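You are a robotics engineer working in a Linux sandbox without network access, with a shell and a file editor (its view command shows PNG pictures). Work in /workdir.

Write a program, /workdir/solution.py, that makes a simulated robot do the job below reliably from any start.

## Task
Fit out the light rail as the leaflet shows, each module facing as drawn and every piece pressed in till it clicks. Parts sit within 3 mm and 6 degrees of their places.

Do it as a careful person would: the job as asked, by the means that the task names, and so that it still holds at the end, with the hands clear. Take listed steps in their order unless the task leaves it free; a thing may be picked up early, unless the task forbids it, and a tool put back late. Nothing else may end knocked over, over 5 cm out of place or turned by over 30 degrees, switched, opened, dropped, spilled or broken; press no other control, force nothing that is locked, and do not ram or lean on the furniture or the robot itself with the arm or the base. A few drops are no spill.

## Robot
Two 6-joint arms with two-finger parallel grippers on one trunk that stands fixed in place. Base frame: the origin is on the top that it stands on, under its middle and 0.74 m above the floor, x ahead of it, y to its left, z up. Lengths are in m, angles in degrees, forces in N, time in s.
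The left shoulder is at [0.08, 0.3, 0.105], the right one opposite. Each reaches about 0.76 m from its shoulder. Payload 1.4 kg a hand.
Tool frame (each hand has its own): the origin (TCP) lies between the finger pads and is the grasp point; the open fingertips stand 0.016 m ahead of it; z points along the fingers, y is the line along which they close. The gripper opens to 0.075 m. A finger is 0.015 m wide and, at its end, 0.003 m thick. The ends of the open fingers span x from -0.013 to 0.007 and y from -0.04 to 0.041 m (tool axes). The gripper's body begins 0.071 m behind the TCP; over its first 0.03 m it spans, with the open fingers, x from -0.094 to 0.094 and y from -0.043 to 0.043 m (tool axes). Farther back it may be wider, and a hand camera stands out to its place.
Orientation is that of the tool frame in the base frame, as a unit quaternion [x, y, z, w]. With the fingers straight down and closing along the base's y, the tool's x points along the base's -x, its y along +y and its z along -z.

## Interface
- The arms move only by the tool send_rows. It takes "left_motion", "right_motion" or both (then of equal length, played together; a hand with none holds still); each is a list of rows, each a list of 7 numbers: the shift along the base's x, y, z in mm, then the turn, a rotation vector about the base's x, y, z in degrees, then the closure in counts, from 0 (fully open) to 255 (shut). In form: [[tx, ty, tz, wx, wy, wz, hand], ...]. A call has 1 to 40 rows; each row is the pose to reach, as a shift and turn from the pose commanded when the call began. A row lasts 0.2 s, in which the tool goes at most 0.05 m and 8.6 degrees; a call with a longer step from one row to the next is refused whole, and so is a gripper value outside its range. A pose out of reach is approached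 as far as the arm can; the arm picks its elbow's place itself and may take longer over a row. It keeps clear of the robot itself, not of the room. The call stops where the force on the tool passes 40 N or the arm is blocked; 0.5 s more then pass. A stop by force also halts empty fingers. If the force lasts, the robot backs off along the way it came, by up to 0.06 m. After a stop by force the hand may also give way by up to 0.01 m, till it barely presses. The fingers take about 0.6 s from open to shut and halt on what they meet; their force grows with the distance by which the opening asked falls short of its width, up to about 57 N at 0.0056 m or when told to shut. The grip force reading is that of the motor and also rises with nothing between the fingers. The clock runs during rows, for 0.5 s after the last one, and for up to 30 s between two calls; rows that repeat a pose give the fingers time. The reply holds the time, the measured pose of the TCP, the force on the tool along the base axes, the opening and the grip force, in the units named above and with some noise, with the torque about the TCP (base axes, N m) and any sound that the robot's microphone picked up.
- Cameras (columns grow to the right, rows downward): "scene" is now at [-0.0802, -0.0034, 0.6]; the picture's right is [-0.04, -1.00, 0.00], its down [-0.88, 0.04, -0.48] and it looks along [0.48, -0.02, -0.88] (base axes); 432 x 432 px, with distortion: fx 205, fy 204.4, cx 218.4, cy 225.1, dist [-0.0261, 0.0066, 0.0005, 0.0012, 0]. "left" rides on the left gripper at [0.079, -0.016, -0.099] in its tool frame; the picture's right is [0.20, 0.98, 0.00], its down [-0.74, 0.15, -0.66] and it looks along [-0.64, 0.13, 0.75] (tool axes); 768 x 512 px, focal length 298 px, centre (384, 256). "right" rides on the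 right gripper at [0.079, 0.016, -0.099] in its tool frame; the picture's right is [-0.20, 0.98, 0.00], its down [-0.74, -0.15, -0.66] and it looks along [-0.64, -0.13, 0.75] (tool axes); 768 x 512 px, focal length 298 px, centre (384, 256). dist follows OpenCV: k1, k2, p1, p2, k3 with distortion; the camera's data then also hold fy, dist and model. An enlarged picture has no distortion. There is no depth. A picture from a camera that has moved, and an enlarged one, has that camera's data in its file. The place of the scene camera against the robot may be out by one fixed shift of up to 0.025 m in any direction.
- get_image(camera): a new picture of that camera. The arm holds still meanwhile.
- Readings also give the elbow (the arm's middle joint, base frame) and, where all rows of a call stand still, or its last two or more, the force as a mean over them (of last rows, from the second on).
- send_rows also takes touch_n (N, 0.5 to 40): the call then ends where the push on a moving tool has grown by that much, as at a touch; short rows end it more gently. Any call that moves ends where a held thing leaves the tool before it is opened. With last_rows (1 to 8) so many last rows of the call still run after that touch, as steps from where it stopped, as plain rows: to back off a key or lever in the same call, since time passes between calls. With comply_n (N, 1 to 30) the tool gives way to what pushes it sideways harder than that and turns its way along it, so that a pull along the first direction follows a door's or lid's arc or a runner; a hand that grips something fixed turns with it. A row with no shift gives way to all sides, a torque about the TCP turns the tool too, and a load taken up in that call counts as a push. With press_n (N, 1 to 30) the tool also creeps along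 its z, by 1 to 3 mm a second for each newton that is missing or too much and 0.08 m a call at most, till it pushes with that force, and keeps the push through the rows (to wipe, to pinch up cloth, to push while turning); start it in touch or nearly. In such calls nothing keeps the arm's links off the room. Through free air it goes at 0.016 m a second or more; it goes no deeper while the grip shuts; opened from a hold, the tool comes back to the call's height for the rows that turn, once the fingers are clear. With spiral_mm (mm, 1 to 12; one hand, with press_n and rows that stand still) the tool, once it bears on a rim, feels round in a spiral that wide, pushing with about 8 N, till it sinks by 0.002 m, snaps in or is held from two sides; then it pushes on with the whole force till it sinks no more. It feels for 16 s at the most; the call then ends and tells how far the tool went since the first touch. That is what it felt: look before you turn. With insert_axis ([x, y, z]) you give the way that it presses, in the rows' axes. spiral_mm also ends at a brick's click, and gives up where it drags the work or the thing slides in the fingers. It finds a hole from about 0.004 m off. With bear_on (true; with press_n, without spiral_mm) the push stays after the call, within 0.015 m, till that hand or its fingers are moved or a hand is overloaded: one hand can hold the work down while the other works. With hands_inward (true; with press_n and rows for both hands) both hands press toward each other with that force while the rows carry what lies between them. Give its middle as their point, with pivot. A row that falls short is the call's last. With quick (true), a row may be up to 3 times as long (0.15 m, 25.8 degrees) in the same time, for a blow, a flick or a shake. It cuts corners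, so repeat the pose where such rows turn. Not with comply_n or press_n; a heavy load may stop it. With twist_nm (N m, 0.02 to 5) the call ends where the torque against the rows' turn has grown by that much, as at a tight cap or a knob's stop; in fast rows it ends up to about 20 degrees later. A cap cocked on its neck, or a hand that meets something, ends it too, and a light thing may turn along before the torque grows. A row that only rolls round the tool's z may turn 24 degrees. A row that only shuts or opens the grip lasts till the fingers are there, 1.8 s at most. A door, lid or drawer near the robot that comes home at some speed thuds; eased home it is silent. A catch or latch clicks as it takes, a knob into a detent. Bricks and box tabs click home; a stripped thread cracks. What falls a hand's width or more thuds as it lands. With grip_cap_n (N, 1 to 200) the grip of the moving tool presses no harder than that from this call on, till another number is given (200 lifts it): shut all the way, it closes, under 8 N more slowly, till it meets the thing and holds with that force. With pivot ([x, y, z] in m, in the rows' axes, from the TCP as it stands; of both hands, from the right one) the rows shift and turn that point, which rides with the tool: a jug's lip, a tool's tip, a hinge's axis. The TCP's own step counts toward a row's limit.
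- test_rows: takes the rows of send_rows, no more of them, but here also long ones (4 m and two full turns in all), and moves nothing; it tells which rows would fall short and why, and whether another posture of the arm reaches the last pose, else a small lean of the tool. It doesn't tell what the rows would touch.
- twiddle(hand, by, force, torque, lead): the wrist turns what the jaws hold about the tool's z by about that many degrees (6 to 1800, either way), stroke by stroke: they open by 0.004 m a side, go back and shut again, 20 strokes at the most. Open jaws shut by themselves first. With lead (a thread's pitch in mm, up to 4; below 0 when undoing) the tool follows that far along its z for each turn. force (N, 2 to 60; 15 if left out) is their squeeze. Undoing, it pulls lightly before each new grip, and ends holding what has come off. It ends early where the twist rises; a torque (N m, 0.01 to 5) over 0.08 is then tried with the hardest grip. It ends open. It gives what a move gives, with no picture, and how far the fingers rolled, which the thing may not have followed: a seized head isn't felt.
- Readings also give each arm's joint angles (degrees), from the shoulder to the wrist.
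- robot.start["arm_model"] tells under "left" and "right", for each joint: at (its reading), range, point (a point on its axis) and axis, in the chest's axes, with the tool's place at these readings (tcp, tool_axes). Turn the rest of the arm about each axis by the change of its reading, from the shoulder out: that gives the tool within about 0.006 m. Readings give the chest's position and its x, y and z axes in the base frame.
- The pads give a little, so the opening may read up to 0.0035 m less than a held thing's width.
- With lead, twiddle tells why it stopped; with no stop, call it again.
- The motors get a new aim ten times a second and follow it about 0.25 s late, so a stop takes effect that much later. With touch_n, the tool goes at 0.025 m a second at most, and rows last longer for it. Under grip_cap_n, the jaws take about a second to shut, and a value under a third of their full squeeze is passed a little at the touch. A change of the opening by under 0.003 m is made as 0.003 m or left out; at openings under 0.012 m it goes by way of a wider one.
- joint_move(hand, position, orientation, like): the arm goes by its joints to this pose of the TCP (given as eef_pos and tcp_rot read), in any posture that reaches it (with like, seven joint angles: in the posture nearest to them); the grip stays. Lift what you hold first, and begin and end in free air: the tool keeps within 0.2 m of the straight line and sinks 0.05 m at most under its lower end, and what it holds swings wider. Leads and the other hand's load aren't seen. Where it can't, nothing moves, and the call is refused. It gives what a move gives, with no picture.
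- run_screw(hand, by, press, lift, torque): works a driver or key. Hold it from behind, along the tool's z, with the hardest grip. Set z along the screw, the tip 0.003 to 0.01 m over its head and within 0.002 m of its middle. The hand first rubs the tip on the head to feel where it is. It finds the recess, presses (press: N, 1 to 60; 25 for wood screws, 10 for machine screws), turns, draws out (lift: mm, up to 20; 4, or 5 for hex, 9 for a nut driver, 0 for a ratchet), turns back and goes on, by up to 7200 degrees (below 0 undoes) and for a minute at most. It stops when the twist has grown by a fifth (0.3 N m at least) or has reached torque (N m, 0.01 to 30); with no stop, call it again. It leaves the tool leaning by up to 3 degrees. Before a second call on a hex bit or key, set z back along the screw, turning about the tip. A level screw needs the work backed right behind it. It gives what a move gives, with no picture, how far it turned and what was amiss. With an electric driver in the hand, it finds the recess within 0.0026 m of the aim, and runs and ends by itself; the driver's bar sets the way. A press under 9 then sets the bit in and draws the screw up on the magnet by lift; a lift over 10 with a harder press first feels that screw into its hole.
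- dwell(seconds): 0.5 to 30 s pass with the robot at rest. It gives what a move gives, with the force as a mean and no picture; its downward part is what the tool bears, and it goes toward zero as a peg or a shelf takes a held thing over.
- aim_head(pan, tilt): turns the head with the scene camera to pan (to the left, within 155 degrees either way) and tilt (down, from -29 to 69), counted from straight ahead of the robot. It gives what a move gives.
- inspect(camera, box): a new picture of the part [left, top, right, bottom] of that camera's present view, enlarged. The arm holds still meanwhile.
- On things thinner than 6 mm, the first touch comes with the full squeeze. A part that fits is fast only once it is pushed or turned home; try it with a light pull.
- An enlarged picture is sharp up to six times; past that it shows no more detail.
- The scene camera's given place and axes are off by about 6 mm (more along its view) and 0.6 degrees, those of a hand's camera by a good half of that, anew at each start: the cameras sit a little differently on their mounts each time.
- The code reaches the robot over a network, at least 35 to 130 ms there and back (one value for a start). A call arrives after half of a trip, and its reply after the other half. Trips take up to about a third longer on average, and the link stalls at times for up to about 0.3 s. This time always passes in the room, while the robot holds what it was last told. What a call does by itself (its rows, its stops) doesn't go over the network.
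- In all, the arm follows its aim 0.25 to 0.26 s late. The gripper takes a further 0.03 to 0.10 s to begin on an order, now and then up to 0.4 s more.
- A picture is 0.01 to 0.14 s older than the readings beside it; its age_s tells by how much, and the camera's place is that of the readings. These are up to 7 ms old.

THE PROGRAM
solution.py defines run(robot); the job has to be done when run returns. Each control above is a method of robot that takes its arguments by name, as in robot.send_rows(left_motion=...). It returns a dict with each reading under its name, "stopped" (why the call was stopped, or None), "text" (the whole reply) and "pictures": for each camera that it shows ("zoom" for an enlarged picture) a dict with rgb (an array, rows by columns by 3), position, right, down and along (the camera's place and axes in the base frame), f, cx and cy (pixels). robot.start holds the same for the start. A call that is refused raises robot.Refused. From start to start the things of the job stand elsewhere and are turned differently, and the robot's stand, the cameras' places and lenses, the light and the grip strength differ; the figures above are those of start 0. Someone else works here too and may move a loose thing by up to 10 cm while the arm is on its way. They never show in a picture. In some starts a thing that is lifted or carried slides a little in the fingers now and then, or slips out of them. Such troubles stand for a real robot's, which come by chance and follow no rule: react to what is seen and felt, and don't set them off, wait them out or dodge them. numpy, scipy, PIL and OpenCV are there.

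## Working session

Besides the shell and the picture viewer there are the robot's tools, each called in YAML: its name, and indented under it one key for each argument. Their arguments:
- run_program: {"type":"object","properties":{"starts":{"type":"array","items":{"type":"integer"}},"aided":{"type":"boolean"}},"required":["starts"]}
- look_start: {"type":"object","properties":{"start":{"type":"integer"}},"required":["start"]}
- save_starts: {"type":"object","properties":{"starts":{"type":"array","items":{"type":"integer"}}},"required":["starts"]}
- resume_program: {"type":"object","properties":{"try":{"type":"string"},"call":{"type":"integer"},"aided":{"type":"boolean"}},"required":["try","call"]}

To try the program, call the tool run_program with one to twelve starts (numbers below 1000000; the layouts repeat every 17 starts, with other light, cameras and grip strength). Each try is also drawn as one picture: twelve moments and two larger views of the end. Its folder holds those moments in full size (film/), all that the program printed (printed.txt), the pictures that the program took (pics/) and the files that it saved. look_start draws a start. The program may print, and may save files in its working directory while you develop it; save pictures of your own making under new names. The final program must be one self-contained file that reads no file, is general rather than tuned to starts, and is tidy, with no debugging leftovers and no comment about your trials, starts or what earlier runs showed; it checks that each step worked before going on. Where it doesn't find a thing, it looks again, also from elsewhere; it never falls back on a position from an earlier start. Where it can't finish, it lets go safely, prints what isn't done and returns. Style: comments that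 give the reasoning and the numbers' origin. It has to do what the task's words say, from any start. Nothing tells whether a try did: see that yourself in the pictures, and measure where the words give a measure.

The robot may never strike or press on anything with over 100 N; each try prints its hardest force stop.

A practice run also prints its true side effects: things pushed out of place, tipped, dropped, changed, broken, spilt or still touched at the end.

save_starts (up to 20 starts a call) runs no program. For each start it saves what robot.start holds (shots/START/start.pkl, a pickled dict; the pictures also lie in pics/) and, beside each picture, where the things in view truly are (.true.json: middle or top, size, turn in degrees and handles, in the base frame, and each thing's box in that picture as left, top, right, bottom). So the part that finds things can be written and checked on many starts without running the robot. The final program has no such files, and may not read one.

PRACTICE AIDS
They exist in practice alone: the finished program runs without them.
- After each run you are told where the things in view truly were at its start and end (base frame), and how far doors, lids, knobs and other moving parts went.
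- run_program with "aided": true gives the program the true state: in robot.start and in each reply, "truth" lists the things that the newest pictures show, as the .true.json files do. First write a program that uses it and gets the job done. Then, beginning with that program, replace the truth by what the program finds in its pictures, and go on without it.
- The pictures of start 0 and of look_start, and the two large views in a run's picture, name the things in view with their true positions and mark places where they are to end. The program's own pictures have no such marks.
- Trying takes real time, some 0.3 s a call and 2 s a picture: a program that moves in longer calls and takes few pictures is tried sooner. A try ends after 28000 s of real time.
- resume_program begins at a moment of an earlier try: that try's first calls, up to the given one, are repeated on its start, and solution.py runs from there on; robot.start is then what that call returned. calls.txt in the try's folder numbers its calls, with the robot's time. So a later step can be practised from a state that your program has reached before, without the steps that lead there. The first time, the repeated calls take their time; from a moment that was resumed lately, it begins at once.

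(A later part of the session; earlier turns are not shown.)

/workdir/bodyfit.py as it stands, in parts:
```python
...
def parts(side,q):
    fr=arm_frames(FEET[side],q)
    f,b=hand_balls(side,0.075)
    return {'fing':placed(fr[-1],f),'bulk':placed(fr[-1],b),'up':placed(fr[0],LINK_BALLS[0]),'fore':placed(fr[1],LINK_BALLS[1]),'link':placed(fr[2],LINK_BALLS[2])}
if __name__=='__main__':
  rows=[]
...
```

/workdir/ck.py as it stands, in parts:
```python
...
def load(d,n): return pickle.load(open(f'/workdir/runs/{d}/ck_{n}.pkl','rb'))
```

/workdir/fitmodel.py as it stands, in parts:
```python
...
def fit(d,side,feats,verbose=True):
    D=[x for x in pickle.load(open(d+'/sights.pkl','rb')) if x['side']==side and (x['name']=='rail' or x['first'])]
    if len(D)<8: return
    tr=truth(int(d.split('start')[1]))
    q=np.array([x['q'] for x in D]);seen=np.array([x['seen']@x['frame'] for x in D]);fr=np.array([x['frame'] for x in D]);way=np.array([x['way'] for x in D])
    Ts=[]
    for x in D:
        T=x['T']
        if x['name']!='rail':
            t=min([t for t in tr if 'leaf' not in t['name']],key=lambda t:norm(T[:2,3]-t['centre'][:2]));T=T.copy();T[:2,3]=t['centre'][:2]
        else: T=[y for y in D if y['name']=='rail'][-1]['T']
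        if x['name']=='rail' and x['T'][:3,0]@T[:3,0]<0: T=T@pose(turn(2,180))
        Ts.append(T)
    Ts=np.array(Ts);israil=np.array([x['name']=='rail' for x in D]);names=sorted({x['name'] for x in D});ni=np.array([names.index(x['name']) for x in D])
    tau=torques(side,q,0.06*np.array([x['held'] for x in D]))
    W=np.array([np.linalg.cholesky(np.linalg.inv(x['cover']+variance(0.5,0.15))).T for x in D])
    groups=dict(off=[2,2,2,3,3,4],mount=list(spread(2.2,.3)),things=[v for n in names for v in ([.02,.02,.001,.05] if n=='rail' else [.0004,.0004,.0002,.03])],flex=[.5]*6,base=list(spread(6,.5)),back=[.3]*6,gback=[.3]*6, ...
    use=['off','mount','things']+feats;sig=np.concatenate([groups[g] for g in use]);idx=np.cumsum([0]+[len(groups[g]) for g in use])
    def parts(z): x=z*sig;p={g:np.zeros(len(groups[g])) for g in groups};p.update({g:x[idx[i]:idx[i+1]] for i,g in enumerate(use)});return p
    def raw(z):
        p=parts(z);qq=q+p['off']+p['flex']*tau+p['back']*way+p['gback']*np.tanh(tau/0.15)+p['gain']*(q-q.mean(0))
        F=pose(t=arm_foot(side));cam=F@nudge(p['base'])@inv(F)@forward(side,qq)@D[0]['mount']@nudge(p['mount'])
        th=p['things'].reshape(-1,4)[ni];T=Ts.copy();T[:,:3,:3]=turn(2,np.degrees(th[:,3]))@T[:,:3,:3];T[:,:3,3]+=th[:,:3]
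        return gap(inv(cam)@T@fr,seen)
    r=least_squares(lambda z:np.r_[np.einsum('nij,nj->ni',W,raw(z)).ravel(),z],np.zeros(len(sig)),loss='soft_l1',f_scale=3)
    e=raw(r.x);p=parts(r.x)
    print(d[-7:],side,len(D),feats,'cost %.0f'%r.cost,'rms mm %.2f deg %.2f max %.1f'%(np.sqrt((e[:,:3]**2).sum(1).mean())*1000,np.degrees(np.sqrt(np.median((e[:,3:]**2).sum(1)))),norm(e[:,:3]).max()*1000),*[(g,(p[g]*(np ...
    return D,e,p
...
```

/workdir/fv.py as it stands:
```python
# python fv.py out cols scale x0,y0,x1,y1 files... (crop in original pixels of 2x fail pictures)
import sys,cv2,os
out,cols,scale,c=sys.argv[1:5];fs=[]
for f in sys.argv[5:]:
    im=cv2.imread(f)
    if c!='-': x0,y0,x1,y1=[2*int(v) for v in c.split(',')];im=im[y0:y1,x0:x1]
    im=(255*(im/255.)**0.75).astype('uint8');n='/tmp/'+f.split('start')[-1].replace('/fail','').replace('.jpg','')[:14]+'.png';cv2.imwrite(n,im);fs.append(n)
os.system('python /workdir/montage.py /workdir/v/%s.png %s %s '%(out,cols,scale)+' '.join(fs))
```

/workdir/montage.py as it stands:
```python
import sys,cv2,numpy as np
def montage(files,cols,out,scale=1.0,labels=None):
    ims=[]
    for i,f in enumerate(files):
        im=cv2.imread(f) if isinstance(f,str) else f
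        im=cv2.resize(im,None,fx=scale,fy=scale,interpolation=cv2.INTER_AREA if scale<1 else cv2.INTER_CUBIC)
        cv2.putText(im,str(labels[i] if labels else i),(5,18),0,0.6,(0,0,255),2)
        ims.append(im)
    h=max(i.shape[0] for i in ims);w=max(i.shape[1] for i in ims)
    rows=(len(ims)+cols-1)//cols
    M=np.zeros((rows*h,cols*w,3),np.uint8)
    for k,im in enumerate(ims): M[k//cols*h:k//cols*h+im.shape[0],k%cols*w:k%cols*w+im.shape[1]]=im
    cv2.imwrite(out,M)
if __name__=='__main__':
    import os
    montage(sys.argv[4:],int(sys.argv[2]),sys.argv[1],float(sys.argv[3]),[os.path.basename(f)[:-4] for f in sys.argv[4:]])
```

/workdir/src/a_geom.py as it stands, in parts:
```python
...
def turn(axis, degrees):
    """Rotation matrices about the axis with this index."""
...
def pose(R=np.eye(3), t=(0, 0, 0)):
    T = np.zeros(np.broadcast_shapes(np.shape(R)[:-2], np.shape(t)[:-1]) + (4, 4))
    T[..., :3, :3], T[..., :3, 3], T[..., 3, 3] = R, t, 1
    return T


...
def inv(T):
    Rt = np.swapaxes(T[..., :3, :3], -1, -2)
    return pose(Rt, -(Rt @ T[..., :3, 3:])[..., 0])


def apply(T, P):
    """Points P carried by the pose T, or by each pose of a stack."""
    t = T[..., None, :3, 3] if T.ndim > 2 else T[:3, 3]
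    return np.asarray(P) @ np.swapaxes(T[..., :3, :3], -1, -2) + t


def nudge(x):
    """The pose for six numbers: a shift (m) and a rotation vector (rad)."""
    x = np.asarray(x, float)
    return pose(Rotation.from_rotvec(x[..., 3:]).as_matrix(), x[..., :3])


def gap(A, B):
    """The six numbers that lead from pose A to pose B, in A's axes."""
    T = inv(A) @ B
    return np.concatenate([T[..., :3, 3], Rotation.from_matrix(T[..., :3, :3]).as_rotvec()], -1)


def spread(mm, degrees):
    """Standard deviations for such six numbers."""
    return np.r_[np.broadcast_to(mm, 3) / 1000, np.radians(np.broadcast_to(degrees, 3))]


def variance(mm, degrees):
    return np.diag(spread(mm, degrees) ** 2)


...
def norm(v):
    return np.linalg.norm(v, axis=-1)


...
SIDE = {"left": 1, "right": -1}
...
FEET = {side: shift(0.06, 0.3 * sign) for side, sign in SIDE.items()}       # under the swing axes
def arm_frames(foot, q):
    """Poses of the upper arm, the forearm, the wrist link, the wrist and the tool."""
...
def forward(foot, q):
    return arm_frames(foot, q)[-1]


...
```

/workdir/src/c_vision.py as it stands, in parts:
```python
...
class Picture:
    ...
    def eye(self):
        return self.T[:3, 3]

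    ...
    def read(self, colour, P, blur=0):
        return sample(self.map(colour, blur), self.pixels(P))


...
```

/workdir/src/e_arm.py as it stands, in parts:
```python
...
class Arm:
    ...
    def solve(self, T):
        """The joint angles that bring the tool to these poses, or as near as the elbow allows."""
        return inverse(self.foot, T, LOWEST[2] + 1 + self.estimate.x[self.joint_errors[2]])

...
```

```bash
cd /workdir; cat src/l_job.py exp_common.py exp.py build.sh ck.py sagdump.py rp.py
```

```text
# ------------------------------------------------------------------ the job

ATTEMPTS = 30                 # carries and setbacks for one part; a cap needs up to four carries


class Job:
    def __init__(self, world):
        self.world = world

    def fit(self, part):
        """Works on a part till it is in the rail, and tells whether it is."""
        for _ in range(ATTEMPTS):
            try:
                self.advance(part)
            except Setback as setback:
                print(f"{part.name}: {setback}")
                self.recover()
            if part.in_rail is not None:
                return True
        return False

    def advance(self, part):
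        """One carry: of the part, of one that is in its way, or of what is still in a hand."""
        world = self.world
        held = next(filter(None, map(world.held, world.arms)), None)
        if not held:
            # Any part that has gone astray may lie in the way, so each gets one search at once.
            for lost in world.missing():
                if lost is part or not lost.sought:
                    world.refind(lost)
            if not part.top_known:
                world.find_top(part)
            move = self.choose(part)
            trace(1, "PLAN", move.part.name, move.arm.side, move.seats, round(move.cost, 1), "tilt", tilt(move.part.spot.T @ move.grasp), tilt(move.goal @ move.grasp), "elbow", inverse(move.arm.foot, np.array([move.part.spot.T, move.goal]) @ move.grasp)[:, 2].round())
            self.attempt(self.take, move, move.part.spot.T)
            held = move.part
        move = (held is part and Planner(world, held).plan()) or self.aside(held)
        trace(1, "HELD", move.seats, round(move.cost, 1), move.goal[:3, 3] * 1000, tilt(move.goal @ move.grasp))
        self.attempt(self.insert if move.seats else self.put_down, move, move.goal)

    @staticmethod
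    def attempt(step, move, where):
        """A step that fails stays on the part's list, so that the next plan is another one."""
        move.part.failures.append((move.arm.side, where @ move.grasp))
        step(move)
        move.part.failures.pop()

    def choose(self, part):
        """The next move for a part; or for a loose one, if there is no way without moving that."""
        world = self.world
        move = Planner(world, part).plan()
        if move:
            return move
        seat = (world.rail.spot.T @ part.seat())[:3, 3]
        loose = [other for other in world.parts if other.spot and other is not part]
        loose.sort(key=lambda other: min(norm(other.spot.T[:3, 3] - at) for at in (seat, part.spot.T[:3, 3])))
        for others in ([*loose[:1]], loose[1:2], loose[:2], loose[:3]):
            if others and Planner(world, part, *others).plan():
                return self.aside(others[0])
        world.lose(part)        # it may have been seen wrongly
        raise Setback("no grasp leads to its seat")

    def aside(self, part):
        """A move to a free spot of the bench, from which the part can be taken well."""
        planner = Planner(self.world, part)
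        move = planner.by_way_of_bench(planner.take_costs(), np.zeros((2, len(planner.grasps.poses))))
        if not move:
            raise Setback(f"the {part.name} can't be moved aside")
        return move

    def take(self, move):
        world, arm, part = self.world, move.arm, move.part
        arm.grip(move.opening)
        world.go(arm, arm.solve(hover(part.spot.T @ move.grasp)))
        world.estimate.loosen(part.spot.index, spread(1, 1)[part.spot.free])
        picture = world.look(arm)
        world.confirm(picture, part)
        world.confirm_way(picture, part)
        world.confirm_around(picture, part.spot.T[:3, 3], part)
        target = part.spot.T @ move.grasp
        if arm.slack(inverse(arm.foot, target)) < 0:
            raise Setback("seen from close by, that grasp is out of reach")
        arm.glide(target + (hover(target) - target) / 2)
        world.confirm(world.look(arm), part)
        arm.glide(part.spot.T @ move.grasp)
        for tolerance in (0.0013, 0.0015, 0.002, 0.0025, 0.003, None):
            world.sight(world.look(arm), part)
            miss = (arm.tool - part.spot.T @ move.grasp)[:3, 3]
            trace(1, "take", miss * 1000)
            if tolerance is None:
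                raise Setback("the fingers don't get round it")
            if norm(miss * [0.6, 0.6, 1]) < tolerance:
                break
            arm.poise(part.spot.T @ move.grasp)
        arm.grip(0)
        trace(1, "grip", arm.opening, arm.reading("grasp_force"))
        # The pads give, so the opening reads a little less than the width.
        if not -0.004 < arm.opening - move.width < 0.002:
            arm.grip(move.opening)
            raise Setback("the fingers didn't close on it")
        part.spot = Hold(arm, inv(arm.tool) @ part.spot.T)
        arm.withdraw(hover(arm.tool))
        self.check_hold(arm, part)

    def check_hold(self, arm, part):
        """Sees how the part sits in the fingers, and gives the picture."""
        picture = self.world.look(arm)
        before = part.spot.in_tool()  #DEV
        if not self.world.sight(picture, part):
            raise Setback("it isn't seen in the fingers")
        trace(1 if norm(gap(before, part.spot.in_tool())[:3]) > 0.001 else 2, "hold", gap(before, part.spot.in_tool()))
        return picture

    def put_down(self, move):
        world, arm, part = self.world, move.arm, move.part
        world.go(arm, arm.solve(hover(move.goal @ move.grasp)))
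        picture = world.look(arm)
        world.sight(picture, part)
        world.confirm_around(picture, move.goal[:3, 3])
        goal = move.goal @ inv(part.spot.in_tool())
        arm.glide(shift(z=0.006) @ goal)
        # The bench's height is known to some 3 mm; so much too low presses with 3 N at the most.
        arm.glide(shift(z=-0.003) @ goal, mm=3, learn=False)
        left = arm.tool[2, 3] - goal[2, 3]
        if left > 0.002:
            arm.glide(shift(z=-0.003 - min(left, 0.006)) @ goal, mm=3, learn=False)
        trace(1, "put", left * 1000, gap(pose(t=goal[:3, 3]), pose(t=arm.tool[:3, 3])))
        arm.relax()
        T = part.laid_flat(part.spot.T)
        arm.grip(move.opening)
        part.spot = Spot(world.estimate, T, 4, 4)
        arm.withdraw(hover(arm.tool))
        world.confirm(world.look(arm), part)

    def insert(self, move):
        world, arm, part = self.world, move.arm, move.part
        seat = inv(world.rail.spot.T) @ move.goal

        def above(height):
            return shift(z=height) @ world.rail.spot.T @ seat @ inv(part.spot.in_tool())

        def miss():
            """Looks how far the part is from its seat. Close to it, little of the rail may show."""
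            world.sight(self.check_hold(arm, part), world.rail, frame=part.seat())
            off = gap(world.rail.spot.T @ seat, part.spot.T)
            trace(1, "miss", off)
            return off

        world.go(arm, arm.solve(above(HOVER)))
        picture = self.check_hold(arm, part)
        if not world.sight(picture, world.rail, frame=part.seat()):
            raise Setback("the rail isn't seen")
        world.confirm_around(picture, move.goal[:3, 3])
        for _ in range(3):
            arm.glide(above(0.036))
            if norm(miss()[:2]) < 0.002:
                break
        arm.glide(above(0.013))
        # The slot takes a part that is up to 1.4 mm off.
        for tolerance in np.linspace(0.0007, 0.0013, 7):
            arm.poise(above(0.0115))
            off = miss()
            if max(abs(off[0]) + part.half[1] * abs(off[5]), abs(off[1]) + part.half[0] * abs(off[5])) < tolerance:
                break
        middle, world.link.clicked = part.spot.in_tool()[:3, 3], False
        arm.sink(above(0.0035))
        arm.push(middle, 4)
        off = miss()
        if not world.link.clicked and (off[2] > 0.0078 or abs(off[0]) > 0.002):       # the walls are 9 mm high
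            raise Setback("it didn't enter its slot")
        # The force grows slowly, to 36 N, so that the part snaps in with no more than it needs.
        with contextlib.suppress(Setback):
            for _ in range(8):
                if not world.link.clicked:
                    arm.push(middle, 4)
                    trace(1, "press", world.link.clicked, arm.reading("ft_force"), gap(world.rail.spot.T @ seat, part.spot.T))
        arm.relax()
        if not world.link.clicked and miss()[2] > 0.0015:
            raise Setback("it didn't snap in")
        arm.grip(move.width + SEAT_SPARE)
        part.spot, part.in_rail = None, seat
        arm.withdraw(hover(arm.tool, True))

    def recover(self):
        """Brings each hand clear of the things, and notes what it has lost."""
        for arm in self.world.arms:
            part = self.world.held(arm)
            if part and arm.opening < 2 * part.half.min() - 0.005:
                self.world.lose(part)
            if arm.tool[2, 3] < 0.065:
                with contextlib.suppress(Setback):
                    arm.relax()
                    arm.withdraw(hover(arm.tool, True))
import pickle, time, atexit
np.set_printoptions(precision=2,suppress=True,linewidth=200)
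def fmt(x): return '[%s | %s]'%(' '.join('%.2f'%v for v in x[:3]*1000),' '.join('%.2f'%v for v in np.degrees(x[3:])))
LEVEL=1;CALLS=[0]
def trace(level,*a):
    if level>LEVEL: return
    print(*[fmt(x) if isinstance(x,np.ndarray) and x.shape==(6,) and abs(x).max()<0.8 else x for x in a])
class Recorder:
    """dev only: records all replies for offline replay"""
    def __init__(s,robot):
        s.robot=robot;s.start=robot.start;s.Refused=robot.Refused;s.n=0
        s.f=None if type(robot).__name__=='Fake' else open('replay.pkl','wb');s.put('start',{},robot.start)
    def put(s,name,args,reply):
        if not s.f: return
        r=dict(reply)
        if isinstance(r.get('pictures'),dict):
            r['pictures']={k:{**v,'rgb':cv2.imencode('.png',v['rgb'],[cv2.IMWRITE_PNG_COMPRESSION,1])[1]} for k,v in r['pictures'].items()}
        pickle.dump((name,args,r),s.f);s.f.flush()
    def __getattr__(s,name):
        def f(**a):
            try: r=getattr(s.robot,name)(**a)
            except s.Refused as e:
                s.put(name,a,{'refused':str(e)});raise
            s.n+=1;CALLS[0]=s.n;s.put(name,a,r);return r
        return f
import sys,types,os
def tilt(T): return round(np.degrees(np.arccos(-T[2,2].clip(-1,1)))*-np.sign(T[2,0]))
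def checkpoint(w,tag):
    m=sys.modules.setdefault('sol',types.ModuleType('sol'))
    for k,v in list(globals().items()):
        if isinstance(v,type) and v.__module__ in (World.__module__,'sol'): v.__module__='sol';setattr(m,k,v)
    if w is None: return
    r=w.link.robot;w.link.robot=None
    if type(r.robot).__name__!='Fake': pickle.dump(w,open('ck_%d.pkl'%r.n,'wb'))
    w.link.robot=r;print('== %s call %d clock %.0f real %.0f'%(tag,r.n,w.link.readings['clock'],time.time()-T0))
def overlay(w,picture,k=1):
    im=cv2.resize(np.ascontiguousarray(picture.rgb[...,::-1].clip(0,255).astype(np.uint8)),None,fx=k,fy=k,interpolation=cv2.INTER_CUBIC)
    for t in (*w.parts,w.rail,w.leaflet):
        if t.spot:
            e=visible_edges(t,t.spot.T,picture,w.boxes(t,*w.rail.fitted() if t is w.rail else ()))
            if len(e['at']):
                for u in picture.pixels(apply(t.spot.T,e['at'])): cv2.circle(im,tuple(((u+.5)*k-.5).round().astype(int).tolist()),1,(0,255,0) if t is w.rail else (255,0,255),-1)
    return im
_sight=World.sight
def _s(self,picture,thing,**o):
    r=_sight(self,picture,thing,**o)
    if not r and thing is not self.leaflet:
        print('  unseen',thing.name,CALLS[0])
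        if type(self.link.robot.robot).__name__!='Fake': cv2.imwrite('fail_%d_%s.jpg'%(CALLS[0],thing.name.split()[0]),overlay(self,picture,2))
    return r
World.sight=_s
def run(robot):
    global T0,OUT
    OUT=sys.stdout
    if type(robot).__name__!='Fake': sys.stdout=open('log.txt','w',buffering=1)
    T0=time.time();checkpoint(None,'')
    cfg=open('/workdir/resume.txt').read().split() if os.path.exists('/workdir/resume.txt') else []
    if cfg:
        w=pickle.load(open(cfg[0],'rb'));w.link.robot=Recorder(robot);w.link.robot.n=int(cfg[0].split('_')[-1][:-4])
    else:
        w=World(Recorder(robot))
        w.survey();checkpoint(w,'survey')
    go_on(w)
def go_on(w):
    job=Job(w)
    for part in w.parts:
        if part.in_rail is None:
            ok=job.fit(part);checkpoint(w,part.name+' '+str(ok))
            if not ok: break
    w.park(*w.arms)
    summary(w)
def summary(w):
    import collections
    sys.stdout=OUT
    print('DONE' if all(p.in_rail is not None for p in w.parts) else 'NOT DONE',dict(collections.Counter(SETBACKS)),'real',round(time.time()-T0))
SETBACKS=[]
_i=Setback.__init__
def _init(s,m): _i(s,m);SETBACKS.append(m[:45]);print('  @call',CALLS[0])
Setback.__init__=_init
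#!/bin/sh
# dev build
cd /workdir; cat src/[a-z]_*.py exp_common.py exp.py > solution.py; python -c "import ast;ast.parse(open('solution.py').read())"
# helpers: load a checkpoint
exec(open('/workdir/dev.py').read());exec(open('/workdir/exp.py').read())
LEVEL=int(os.environ.get('L',0));OUT=sys.stdout;T0=time.time();checkpoint(None,'')
def load(d,n): return pickle.load(open(f'/workdir/runs/{d}/ck_{n}.pkl','rb'))
# replays a run and dumps accepted hand sightings of level things
exec(open('/workdir/ck.py').read())
d=sys.argv[1];rec=[];_u=Estimate.update;last={}
def upd(self,model,index,seen,cover):
    r=_u(self,model,index,seen,cover)
    if r: last['m']=(seen,cover)
    return r
Estimate.update=upd
old=World.sight
def s(self,picture,thing,**o):
    r=old(self,picture,thing,**o)
    if r and picture.camera in self.arms and isinstance(thing.spot,Spot) and thing is not self.leaflet:
        a=picture.camera
        rec.append(dict(side=a.side,q=inverse(FEET[a.side],a.read_pose,0),mount=a.mount@nudge(self.estimate.x[a.mount_errors]),seen=last['m'][0],cover=last['m'][1],T=thing.spot.T@o.get('frame',np.eye(4)),name=thing.name,spot=int(thing.spot.index[0]),call=CALLS[0],frame=o.get('frame',np.eye(4)),T0=thing.spot.T))
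    return r
World.sight=s
sys.stdout=open('/dev/null','w');OUT=sys.stdout
try: run(Fake(d))
except Diverged as e: pass
pickle.dump(rec,open('/tmp/sag_%s.pkl'%d[-2:],'wb'))
sys.stderr.write('%s %d %d\n'%(d,len(rec),CALLS[0]))
# replay: python rp.py RUNDIR CKPT|- out call1,call2.. [crop x0 y0 x1 y1] ; draws all known things on those pictures
exec(open('/workdir/dev.py').read())
src=open('/workdir/exp.py').read();exec(src)
LEVEL=int(os.environ.get('L',0))
d,ck,out,calls=sys.argv[1:5];calls=list(map(int,calls.split(',')));crop=list(map(int,sys.argv[5:9]))
OUT=sys.stdout;T0=time.time();checkpoint(None,'')
fake=Fake(d,max(calls)+1);ims={}
old=World.sight
def s(self,picture,thing,**o):
    r=old(self,picture,thing,**o)
    if fake.k in calls:
        im=bgr(picture);k=3 if crop else 1
        im=cv2.resize(im,None,fx=k,fy=k,interpolation=cv2.INTER_CUBIC)
        for t in (*self.parts,self.rail,self.leaflet):
            if t.spot:
                e=visible_edges(t,t.spot.T,picture,self.boxes(t,*self.rail.fitted() if t is self.rail else ()))
                if len(e['at']):
                    for u in picture.pixels(apply(t.spot.T,e['at'])): cv2.circle(im,tuple(((u+.5)*k-.5).round().astype(int).tolist()),1,(0,255,0) if t is self.rail else (255,0,255),-1)
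        if crop: im=im[crop[1]*k:crop[3]*k,crop[0]*k:crop[2]*k]
        ims[fake.k]=im
    return r
World.sight=s
try:
    if ck!='-':
        w=pickle.load(open(f'{d}/ck_{ck}.pkl' if '/' not in ck else ck,'rb'));w.link.robot=Recorder(fake);w.link.robot.n=int(ck.split("_")[-1].split(".")[0]);fake.k=(int(ck)-int(os.environ.get('O',0))) if '/' not in ck else 0
        go_on(w)
    else: run(fake)
except Diverged as e: print('diverged',e)
fs=[]
for i,im in ims.items(): cv2.imwrite(f'/tmp/{i}.png',im);fs.append(f'/tmp/{i}.png')
if fs: os.system('python /workdir/montage.py /workdir/v/%s.png %d %s '%(out,min(len(fs),int(os.environ.get('C',2))),os.environ.get('S',0.8))+' '.join(fs))
```

```bash
cd /workdir; ls /tmp/sag_*; cat > sagfit.py <<'EOF'
exec(open('/workdir/ck.py').read())
from scipy.optimize import least_squares
def levers(q):
    # horizontal levers of hand+forearm about shoulder, elbow, wrist pitch
    fr=arm_frames(np.eye(4),q*[0,1,1,1,1,1])
    hand=apply(fr[4],[[-0.03,0,-0.12]])[:,0,0]; mid=(fr[1][:,0,3]+fr[2][:,0,3])/2
    s=1.2*(hand-0.02)+1.2*(mid-0.02)+0.8*(fr[1][:,0,3]-0.02)*0.7
    e=1.2*(hand-fr[1][:,0,3])+1.2*(mid-fr[1][:,0,3])
    w=1.0*(hand-fr[2][:,0,3])
    return 9.8*np.c_[s,e,w]
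for n in sys.argv[1:]:
    rec=pickle.load(open(f'/tmp/sag_{n}.pkl','rb'))
    # thin out repeats
    keep=[];
    for r in rec:
        if not keep or abs(r['q']-keep[-1]['q']).max()>2 or r['name']!=keep[-1]['name']: keep.append(r)
    rec=keep
    spots=sorted({r['spot'] for r in rec});first={s:[r for r in rec if r['spot']==s][-1]['T0'] for s in spots}
    # flips of frames: use T0 of each rec relative
    q=np.array([r['q'] for r in rec]);L=levers(q);a=np.array([r['side']=='right' for r in rec]).astype(int)
    si=np.array([spots.index(r['spot']) for r in rec])
    base=[]
    for r in rec:
        F=first[r['spot']];flips=[np.eye(4)]+[pose(turn(k,180)) for k in range(3)]
        f=min(flips,key=lambda f:norm(gap(F@f,r['T0'])[3:]));base.append((F,f@r['frame']))
    B=np.array([b[0] for b in base]);Fr=np.array([b[1] for b in base])
    M=np.array([[r for r in rec if r['side']==s][-1]['mount'] if any(r['side']==s for r in rec) else np.eye(4) for s in SIDE])
    seen=np.array([r['seen'] for r in rec]);W=np.array([np.linalg.inv(np.linalg.cholesky(r['cover']+variance(0.6,0.15))) for r in rec])
    feet=np.array([FEET[s] for s in SIDE])
    sig=np.r_[np.tile(np.r_[[0.8,1,1.2,2.5,2.5,3],spread([5,5,2],[.5,.5,.01]),spread(0.5,0.15)],2),np.tile(spread([50,50,1],15)[[0,1,5]],len(spots))]
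    def res(x,sag,raw=False):
        c=x[-3:]*sag;x=x[:-3]*sig;A=x[:36].reshape(2,18);S=x[36:].reshape(-1,3)
        qq=q+A[a,:6];qq[:,1:4]+=c*(L-L.mean(0))
        cam=forward((feet@nudge(A[:,6:12]))[a],qq)@(M@nudge(A[:,12:]))[a]
        T=B.copy();T[:,:3,:3]=turn(2,np.degrees(S[si,2]))@B[:,:3,:3];T[:,:2,3]+=S[si,:2]
        g=gap(inv(cam)@T@Fr,seen)
        if raw: return np.c_[np.einsum('nij,nj->ni',(T@Fr)[:,:3,:3],g[:,:3])*1000,np.degrees(np.einsum('nij,nj->ni',(T@Fr)[:,:3,:3],g[:,3:]))]
        return np.r_[np.einsum('nij,nj->ni',W,g).ravel(),x/sig,c/0.5]
    for sag in (0,1):
        f=least_squares(res,np.zeros(len(sig)+3),args=(sag,),loss='soft_l1',f_scale=2)
        g=res(f.x,sag,True)
        sd=np.sqrt(np.diag(np.linalg.pinv(f.jac.T@f.jac)))
        print(n,len(rec),'sag',sag,'cost',round(f.cost),'rms',np.sqrt((g**2).mean(0)),'c',(f.x[-3:]*sag).round(3).tolist(),sd[-3:].round(3).tolist(),'Lsd',L.std(0))
        print('   ',(f.x[:-3]*sig)[:6],(f.x[:-3]*sig)[18:24], (f.x[:-3])[6:12],(f.x[:-3])[24:30])
EOF
export OMP_NUM_THREADS=1; python sagfit.py 53 55 56 60
```

```text
/tmp/sag_53.pkl
/tmp/sag_55.pkl
/tmp/sag_56.pkl
/tmp/sag_60.pkl
53 77 sag 0 cost 132 rms [0.53 0.51 0.61 0.44 0.63 0.18] c [0.0, -0.0, -0.0] [0.0, 0.0, 0.0] Lsd [2.15 0.38 0.32]
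    [ 0.07  0.39 -0.91  1.01  2.1  -1.37] [-0.17  0.92  0.02 -1.07  0.93  3.75] [-0.08 -0.38 -1.92  0.49 -0.98  0.  ] [ 0.01  0.37 -1.61 -0.16 -2.51 -0.  ]
53 77 sag 1 cost 112 rms [0.47 0.51 0.5  0.5  0.68 0.17] c [0.053, 0.084, 0.468] [0.011, 0.049, 0.087] Lsd [2.15 0.38 0.32]
    [ 0.    0.02 -0.12  0.52  2.1  -1.21] [-0.04  0.63  0.59 -1.51  0.9   3.69] [-0.01 -0.59 -1.04  0.3  -0.92  0.  ] [-0.04  0.54 -0.33 -0.17 -2.47 -0.  ]
55 83 sag 0 cost 173 rms [0.47 0.51 0.78 0.57 0.57 0.24] c [-0.0, -0.0, 0.0] [0.0, 0.0, 0.0] Lsd [1.98 0.31 0.24]
    [-0.8   0.77  0.25 -0.49 -0.36  4.51] [ 0.31  1.11 -1.19  3.78 -3.91  0.3 ] [-0.29  0.18 -1.45  0.12 -2.48 -0.01] [ 0.4  -0.15 -3.32 -0.2  -1.77  0.  ]
55 83 sag 1 cost 154 rms [0.52 0.47 0.73 0.56 0.51 0.25] c [0.036, 0.092, 0.535] [0.013, 0.055, 0.09] Lsd [1.98 0.31 0.24]
    [-0.76  0.52  0.8  -1.   -0.4   4.49] [ 0.29  0.97 -0.38  2.98 -3.9   0.38] [-0.27  0.1  -0.23  0.15 -2.44 -0.01] [ 0.38 -0.07 -1.78 -0.14 -1.78  0.  ]
56 67 sag 0 cost 150 rms [0.65 0.71 0.91 0.5  0.5  0.2 ] c [0.0, 0.0, 0.0] [0.0, 0.0, 0.0] Lsd [2.9  0.24 0.23]
    [-0.25  0.79 -0.92  4.49  0.75  1.72] [ 0.33  0.13 -0.27  2.31  1.29  1.61] [ 0.16  0.69 -3.64 -0.06 -1.45 -0.  ] [-0.06 -0.73 -1.15 -2.3  -1.89  0.01]
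56 67 sag 1 cost 138 rms [0.62 0.7  0.92 0.49 0.44 0.19] c [0.017, -0.02, 0.516] [0.01, 0.071, 0.112] Lsd [2.9  0.24 0.23]
    [-0.23  0.66 -0.37  3.95  0.73  1.71] [0.31 0.01 0.24 1.75 1.25 1.64] [ 0.17  0.61 -2.48 -0.06 -1.45 -0.  ] [-0.07 -0.64 -0.55 -2.11 -1.89  0.  ]
60 81 sag 0 cost 197 rms [0.6  0.82 0.93 0.52 0.55 0.27] c [0.0, 0.0, 0.0] [0.0, 0.0, 0.0] Lsd [2.75 0.35 0.26]
    [-0.78  1.01  0.29 -0.44  1.73  3.5 ] [ 0.04  0.12 -0.23  1.89 -1.04 -1.12] [-0.34  0.27 -0.93 -0.47 -2.41 -0.01] [ 0.42 -0.43 -0.32 -2.58 -2.68  0.  ]
60 81 sag 1 cost 167 rms [0.65 0.82 0.85 0.45 0.48 0.27] c [0.017, 0.239, 0.468] [0.011, 0.06, 0.107] Lsd [2.75 0.35 0.26]
    [-1.    0.58  0.66 -0.73  1.76  3.62] [-0.06 -0.68  0.83  1.66 -1.07 -1.06] [-0.56 -0.06 -0.5  -0.25 -2.13 -0.01] [ 0.68 -0.02 -0.65 -1.96 -2.82 -0.  ]
```

```bash
cd /workdir; export OMP_NUM_THREADS=1; cat dev.py | head -40; (for s in 46 47 48; do SRC=bak/src_2130 python sagdump.py runs/029_start$s; done) & (for s in 49 50 51; do SRC=bak/src_2130 python sagdump.py runs/029_start$s; done); wait
```

```text
# offline helpers
import glob,pickle,sys,time,json,os
from montage import montage
for _f in sorted(glob.glob(os.environ.get('SRC','/workdir/src')+'/[a-z]_*.py')): exec(compile(open(_f).read(),_f,'exec'))
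np.set_printoptions(precision=4,suppress=True,linewidth=170)
def bgr(p): return np.ascontiguousarray(p.rgb[...,::-1].clip(0,255).astype(np.uint8))
def draw(im,p,thing,T,blockers=[],col=(0,255,0),r=1):
    e=visible_edges(thing,T,p,blockers)
    for u in p.pixels(apply(T,e['at'])): cv2.circle(im,tuple(u.round().astype(int).tolist()),r,col,-1)
    return im
exec(open('/workdir/exp_common.py').read())
def _fmt(x): return '[%s | %s]'%(' '.join('%.2f'%v for v in x[:3]*1000),' '.join('%.2f'%v for v in np.degrees(x[3:])))

def load_replay(d):
    out=[]
    with open(d+'/replay.pkl','rb') as f:
        while True:
            try: out.append(pickle.load(f))
            except Exception: break
    return out
def decoded(r):
    r=dict(r)
    if isinstance(r.get('pictures'),dict): r['pictures']={k:{**v,'rgb':cv2.imdecode(v['rgb'],1)} for k,v in r['pictures'].items()}
    return r
class Diverged(BaseException): pass
class Fake:
    fake=1
    class Refused(Exception): pass
    def __init__(s,d,stop=None): s.log=load_replay(d);s.start=decoded(s.log[0][2]);s.k=0;s.stop=stop
    def __getattr__(s,name):
        def f(**a):
            s.k+=1
            if s.k>=len(s.log) or s.log[s.k][0]!=name or s.k==s.stop: raise Diverged('call %d %s'%(s.k,name))
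            if 'refused' in s.log[s.k][2]: raise s.Refused(s.log[s.k][2]['refused'])
            return decoded(s.log[s.k][2])
        return f

import re
def truth(k):
    """start truth of layout k (dict name -> list of things)"""runs/029_start49 106 432
runs/029_start46 106 415
runs/029_start50 102 414
runs/029_start47 133 516
runs/029_start51 124 503
runs/029_start48 89 391
```

```bash
cd /workdir; export OMP_NUM_THREADS=1; cat > sagpool.py <<'EOF'
exec(open('/workdir/ck.py').read())
def levers(q):
    fr=arm_frames(np.eye(4),q*[0,1,1,1,1,1])
    hand=apply(fr[4],[[-0.03,0,-0.10]])[:,0]; mid=(fr[1][:,0,3]+fr[2][:,0,3])/2
    s=1.2*(hand[:,0]-0.02)+1.2*(mid-0.02)+0.8*(fr[1][:,0,3]-0.02)*0.7
    e=1.2*(hand[:,0]-fr[1][:,0,3])+1.2*(mid-fr[1][:,0,3])
    def tq(F,ax): return np.einsum('ni,ni->n',np.cross(hand-F[:,:3,3],-Z),F[:,:3,ax])
    return 9.8*np.c_[0*s,s,e,tq(fr[2],1),tq(fr[3],0),tq(fr[3],2)]
class Run:
  def __init__(s,n):
    rec=pickle.load(open(f'/tmp/sag_{n}.pkl','rb'));keep=[]
    for r in rec:
        if not keep or abs(r['q']-keep[-1]['q']).max()>2 or r['name']!=keep[-1]['name']: keep.append(r)
    rec=keep;s.rec=rec
    spots=sorted({r['spot'] for r in rec});first={k:[r for r in rec if r['spot']==k][-1]['T0'] for k in spots}
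    s.q=np.array([r['q'] for r in rec]);s.L=levers(s.q);s.a=np.array([r['side']=='right' for r in rec]).astype(int)
    s.si=np.array([spots.index(r['spot']) for r in rec]);base=[]
    for r in rec:
        F=first[r['spot']];flips=[np.eye(4)]+[pose(turn(k,180)) for k in range(3)]
        f=min(flips,key=lambda f:norm(gap(F@f,r['T0'])[3:]));base.append((F,f@r['frame']))
    s.B=np.array([b[0] for b in base]);s.Fr=np.array([b[1] for b in base])
    s.M=np.array([[r for r in rec if r['side']==k][-1]['mount'] if any(r['side']==k for r in rec) else np.eye(4) for k in SIDE])
    s.seen=np.array([r['seen'] for r in rec]);s.W=np.array([np.linalg.inv(np.linalg.cholesky(r['cover']+variance(0.5,0.15))) for r in rec])
    s.sig=np.r_[np.tile(np.r_[[0.8,1,1.2,2.5,2.5,3],spread([5,5,2],[.5,.5,.01]),spread(0.5,0.15)],2),np.tile(spread([50,50,1],15)[[0,1,5]],len(spots))]
    s.x=np.zeros(len(s.sig))
  def res(s,x0,c,raw=False):
    x=x0*s.sig;A=x[:36].reshape(2,18).copy();S=x[36:].reshape(-1,3)
    sg=np.array([[1,1,1,1,1,1],[1,-1,1,-1,1,-1]])
    A[:,6:12]+=c[6:12]*spread(1,1)*sg; A[:,12:18]+=c[12:18]*spread(1,1)
    qq=s.q+A[s.a,:6]+c[:6]*s.L+c[18:24]+c[24:30]*np.radians(s.q-[0,40,80,70,0,0])
    cam=forward((feet@nudge(A[:,6:12]))[s.a],qq)@(s.M@nudge(A[:,12:]))[s.a]
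    T=s.B.copy();T[:,:3,:3]=turn(2,np.degrees(S[s.si,2]))@s.B[:,:3,:3];T[:,:2,3]+=S[s.si,:2]
    g=gap(inv(cam)@T@s.Fr,s.seen)
    if raw: return np.c_[np.einsum('nij,nj->ni',(T@s.Fr)[:,:3,:3],g[:,:3])*1000,np.degrees(np.einsum('nij,nj->ni',(T@s.Fr)[:,:3,:3],g[:,3:]))]
    r=np.einsum('nij,nj->ni',s.W,g).ravel()
    return np.r_[r,x0]
feet=np.array([FEET[s] for s in SIDE])
runs=[Run(n) for n in (46,47,48,49,50,51,53,55,56,60)]
names=['sag%d'%i for i in range(6)]+['foot%d'%i for i in range(6)]+['mount%d'%i for i in range(6)]+['off%d'%i for i in range(6)]+['gain%d'%i for i in range(6)]
def fit(free):
    c=np.zeros(30)
    for it in range(4):
        H=np.eye(len(free))*0.04;g=-H@c[free];parts=[];cost=0
        for R in runs:
            r=R.res(R.x,c);n=len(R.x)
            w=np.r_[1/(1+(r[:-n]/2.5)**2),np.ones(n)];cost+=(2.5**2*np.log(1+(r[:-n]/2.5)**2)).sum()+(r[-n:]**2).sum()
            Jx=np.array([(R.res(R.x+1e-4*e,c)-r)/1e-4 for e in np.eye(n)]).T
            Jc=np.array([(R.res(R.x,c+1e-4*np.eye(30)[k])-r)/1e-4 for k in free]).reshape(len(free),len(r)).T
            A=np.linalg.inv(Jx.T@(Jx*w[:,None]));Bm=Jx.T@(Jc*w[:,None]);b=-Jx.T@(w*r)
            H=H+Jc.T@(Jc*w[:,None])-Bm.T@A@Bm;g=g-Jc.T@(w*r)-Bm.T@A@b;parts.append((A,Bm,b))
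        dc=np.linalg.solve(H,g) if free else np.zeros(0);c[free]+=dc
        for R,(A,Bm,b) in zip(runs,parts): R.x=R.x+A@(b-Bm@dc)
    sd=np.sqrt(np.diag(np.linalg.inv(H))) if free else []
    g=np.vstack([R.res(R.x,c,True) for R in runs])
    print('cost',round(cost),'rms',np.sqrt((g**2).mean(0)),' '.join('%s=%.3f(%.3f)'%(names[k],c[k],s) for k,s in zip(free,sd)))
    A=np.vstack([(R.x*R.sig)[:36].reshape(2,18)/np.r_[np.ones(6),spread(1,1),spread(1,1)] for R in runs])
    print('  mean',A.mean(0));print('  sd  ',A.std(0))
    return c
if __name__=='__main__':
  fit([]);fit([10]);fit([1,2,3,4,5]);fit([1,2,3,4,5,10]);fit([1,2,3,4,5,8,9,10,12,13,14,15,16,17]);fit([1,2,3,4,5,8,9,10,12,13,14,15,16,17,19,20,21,24,25,26,27,28,29])
EOF
time python sagpool.py
```

```text
cost 3560 rms [0.59 0.71 0.84 0.46 0.5  0.23] 
  mean [-0.25  0.51 -0.11  1.04 -0.16  0.14  0.04 -0.03 -2.84 -0.28 -0.84 -0.   -0.04  0.27 -0.64 -0.12 -0.    0.01]
  sd   [0.5  0.39 0.51 2.05 1.5  2.28 3.61 2.03 1.41 0.38 0.32 0.   0.17 0.39 0.7  0.1  0.04 0.06]
cost 3463 rms [0.6  0.72 0.83 0.46 0.5  0.23] foot4=-0.968(0.118)
  mean [-0.25  0.63 -0.13  1.07 -0.15  0.13  0.05 -0.02 -2.95 -0.22 -0.   -0.   -0.04  0.27 -0.65 -0.12 -0.    0.01]
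  sd   [0.5  0.33 0.51 2.09 1.51 2.29 3.7  1.91 1.51 0.32 0.35 0.   0.17 0.4  0.71 0.1  0.05 0.06]
cost 3072 rms [0.57 0.71 0.82 0.42 0.46 0.23] sag1=0.035(0.003) sag2=0.060(0.014) sag3=0.384(0.023) sag4=0.793(0.063) sag5=0.067(0.248)
  mean [-0.25  0.    0.16  0.66 -0.18  0.13  0.06  0.02 -1.39 -0.18 -0.84 -0.   -0.03 -0.09 -0.07 -0.01 -0.01 -0.  ]
  sd   [0.49 0.4  0.42 2.08 1.5  2.28 3.62 1.44 1.39 0.28 0.29 0.   0.15 0.43 0.59 0.11 0.04 0.06]
cost 3012 rms [0.56 0.7  0.83 0.42 0.46 0.23] sag1=0.035(0.003) sag2=0.058(0.014) sag3=0.380(0.023) sag4=0.782(0.063) sag5=0.050(0.248) foot4=-0.960(0.118)
  mean [-0.26  0.13  0.17  0.66 -0.18  0.13  0.07  0.03 -1.36 -0.12 -0.   -0.   -0.03 -0.08 -0.07 -0.01 -0.01 -0.  ]
  sd   [0.49 0.33 0.43 2.07 1.49 2.28 3.72 1.36 1.39 0.22 0.31 0.   0.15 0.43 0.6  0.1  0.04 0.06]
cost 2993 rms [0.56 0.7  0.82 0.42 0.46 0.23] sag1=0.036(0.003) sag2=0.053(0.014) sag3=0.330(0.029) sag4=0.664(0.086) sag5=0.123(0.249) foot2=-2.007(0.535) foot3=0.151(0.122) foot4=-0.945(0.119) mount0=0.745(1.067) mount1=0.169(0.222) mount2=-0.342(0.204) mount3=-0.021(0.037) mount4=-0.248(0.327) mount5=0.269(0.374)
  mean [-0.26  0.08  0.16  0.72 -0.18  0.48  0.08  0.03 -0.02 -0.14 -0.   -0.    0.    0.   -0.   -0.   -0.    0.  ]
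  sd   [0.49 0.35 0.43 2.08 1.49 2.28 3.72 1.35 1.41 0.18 0.3  0.   0.15 0.42 0.59 0.1  0.04 0.05]
cost 2891 rms [0.55 0.7  0.78 0.43 0.46 0.22] sag1=0.038(0.019) sag2=0.089(0.021) sag3=0.297(0.033) sag4=0.171(0.190) sag5=0.055(0.314) foot2=-1.892(0.575) foot3=0.119(0.123) foot4=-0.959(0.119) mount0=0.499(1.068) mount1=0.157(0.238) mount2=-0.142(0.233) mount3=-0.064(0.041) mount4=-0.168(0.328) mount5=0.190(0.375) off1=0.075(0.302) off2=-0.005(0.292) off3=0.634(0.561) gain0=-0.156(0.024) gain1=-0.224(0.134) gain2=-0.171(0.026) gain3=-0.079(0.070) gain4=-0.354(0.122) gain5=-0.023(0.011)
  mean [-0.24  0.   -0.    0.01 -0.2   0.35  0.03  0.04 -0.02 -0.11 -0.   -0.    0.    0.   -0.   -0.   -0.    0.  ]
  sd   [0.52 0.33 0.44 2.11 1.49 2.29 3.72 1.62 1.55 0.17 0.31 0.   0.15 0.39 0.58 0.1  0.04 0.06]
real	0m6.385s
user	0m6.354s
sys	0m0.028s
```

```bash
cd /workdir; export OMP_NUM_THREADS=1; ls runs/030_start54 | head -60; head -30 runs/030_start54/log.txt | cut -c1-220; python fv.py f54a 2 0.55 - runs/030_start54/fail_41_rail.jpg runs/030_start54/fail_44_rail.jpg
```

```text
calls.txt
ck_127.pkl
ck_337.pkl
ck_60.pkl
ck_98.pkl
fail_132_red.jpg
fail_141_red.jpg
fail_149_red.jpg
fail_157_red.jpg
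fail_165_red.jpg
fail_175_red.jpg
fail_185_red.jpg
fail_195_red.jpg
fail_203_red.jpg
fail_211_red.jpg
fail_214_red.jpg
fail_220_red.jpg
fail_228_red.jpg
fail_238_red.jpg
fail_246_red.jpg
fail_252_red.jpg
fail_258_red.jpg
fail_264_red.jpg
fail_270_red.jpg
fail_276_red.jpg
fail_282_red.jpg
fail_288_red.jpg
fail_294_red.jpg
fail_300_red.jpg
fail_306_red.jpg
fail_312_red.jpg
fail_318_red.jpg
fail_324_red.jpg
fail_330_red.jpg
fail_336_red.jpg
fail_41_rail.jpg
fail_44_rail.jpg
film
film.png
log.txt
pics
printed.txt
replay.pkl
solution.py
fingers 0.98 [3.37 -3.80 -1.42 | -0.06 0.00 0.30]
sight rail False 0.53 247 moved [-26.26 11.61 10.15 | 1.52 -0.50 -0.05] sig [36.96 37.75 17.62 | 4.16 4.08 4.22]
sight rail False 0.53 248 moved [-26.24 11.62 10.23 | 1.57 -0.49 -0.05] sig [38.93 39.82 20.20 | 4.50 4.34 4.51]
  unseen rail 41
calibrate left rail [-10.  -8.  68.  80.   0. 105.] False [np.float64(0.0), np.float64(0.0), np.float64(0.0), np.float64(0.0), np.float64(0.0), np.float64(0.0)]
sight rail False 0.35 163 moved [34.45 9.38 -1.60 | -2.12 4.19 0.84] sig [38.72 37.06 18.19 | 4.09 4.21 4.26]
sight rail False 0.47 190 moved [-24.89 4.21 -4.23 | -3.61 4.02 0.99] sig [40.99 38.81 20.55 | 4.34 4.56 4.55]
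  unseen rail 44
calibrate left rail [ 10.  -8.  68.  80.   0. -75.] False [np.float64(0.0), np.float64(0.0), np.float64(0.0), np.float64(0.0), np.float64(0.0), np.float64(0.0)]
fingers 0.89 [0.62 3.68 -1.23 | 0.30 0.06 -0.15]
sight rail True 0.78 309 moved [-2.95 5.60 -3.23 | -0.13 -0.03 0.77] sig [5.20 6.39 6.77 | 1.05 0.98 0.79]
sight rail False 0.78 309 moved [-2.96 5.59 -3.22 | -0.14 -0.03 0.77] sig [10.87 12.03 12.77 | 1.54 2.29 1.66]
arrow {0: np.float32(0.0824365)}
sight rail True 0.77 127 moved [-5.97 5.65 5.52 | -2.68 3.26 3.84] sig [23.49 19.94 17.07 | 3.76 5.18 3.51]
sight rail False 0.77 128 moved [-5.96 5.63 5.51 | -2.69 3.26 3.83] sig [25.40 21.69 19.54 | 3.95 5.58 3.79]
arrow {0: np.float32(0.0824365), 180: np.float32(0.82552266)}
== survey call 60 clock 101 real 79
PLAN feed module left True 0.9 tilt 10 10 elbow [84. 72.]
take [0.49 0.82 3.24]
take [ 1.34 -0.92  2.78]
take [0.31 0.45 0.53]
grip 0.0389 56.1
HELD True 1.0 [498.18 360.63  20.  ] 10
miss [2.00 -0.04 32.65 | -0.31 -0.45 -0.12]
miss [1.52 -1.28 34.82 | -0.24 -0.43 -0.04]
miss [-0.66 -0.90 11.41 | 0.02 -0.11 -0.10]
miss [-2.05 -0.01 9.45 | 0.22 0.50 0.37]
miss [0.83 0.43 12.70 | 0.06 -0.06 -0.17]
miss [0.66 -0.08 5.91 | 0.02 -0.04 -0.18]
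press False [-2.5, -0.8, 9.5] [1.18 -0.05 4.09 | -0.12 -0.10 -0.06]
```

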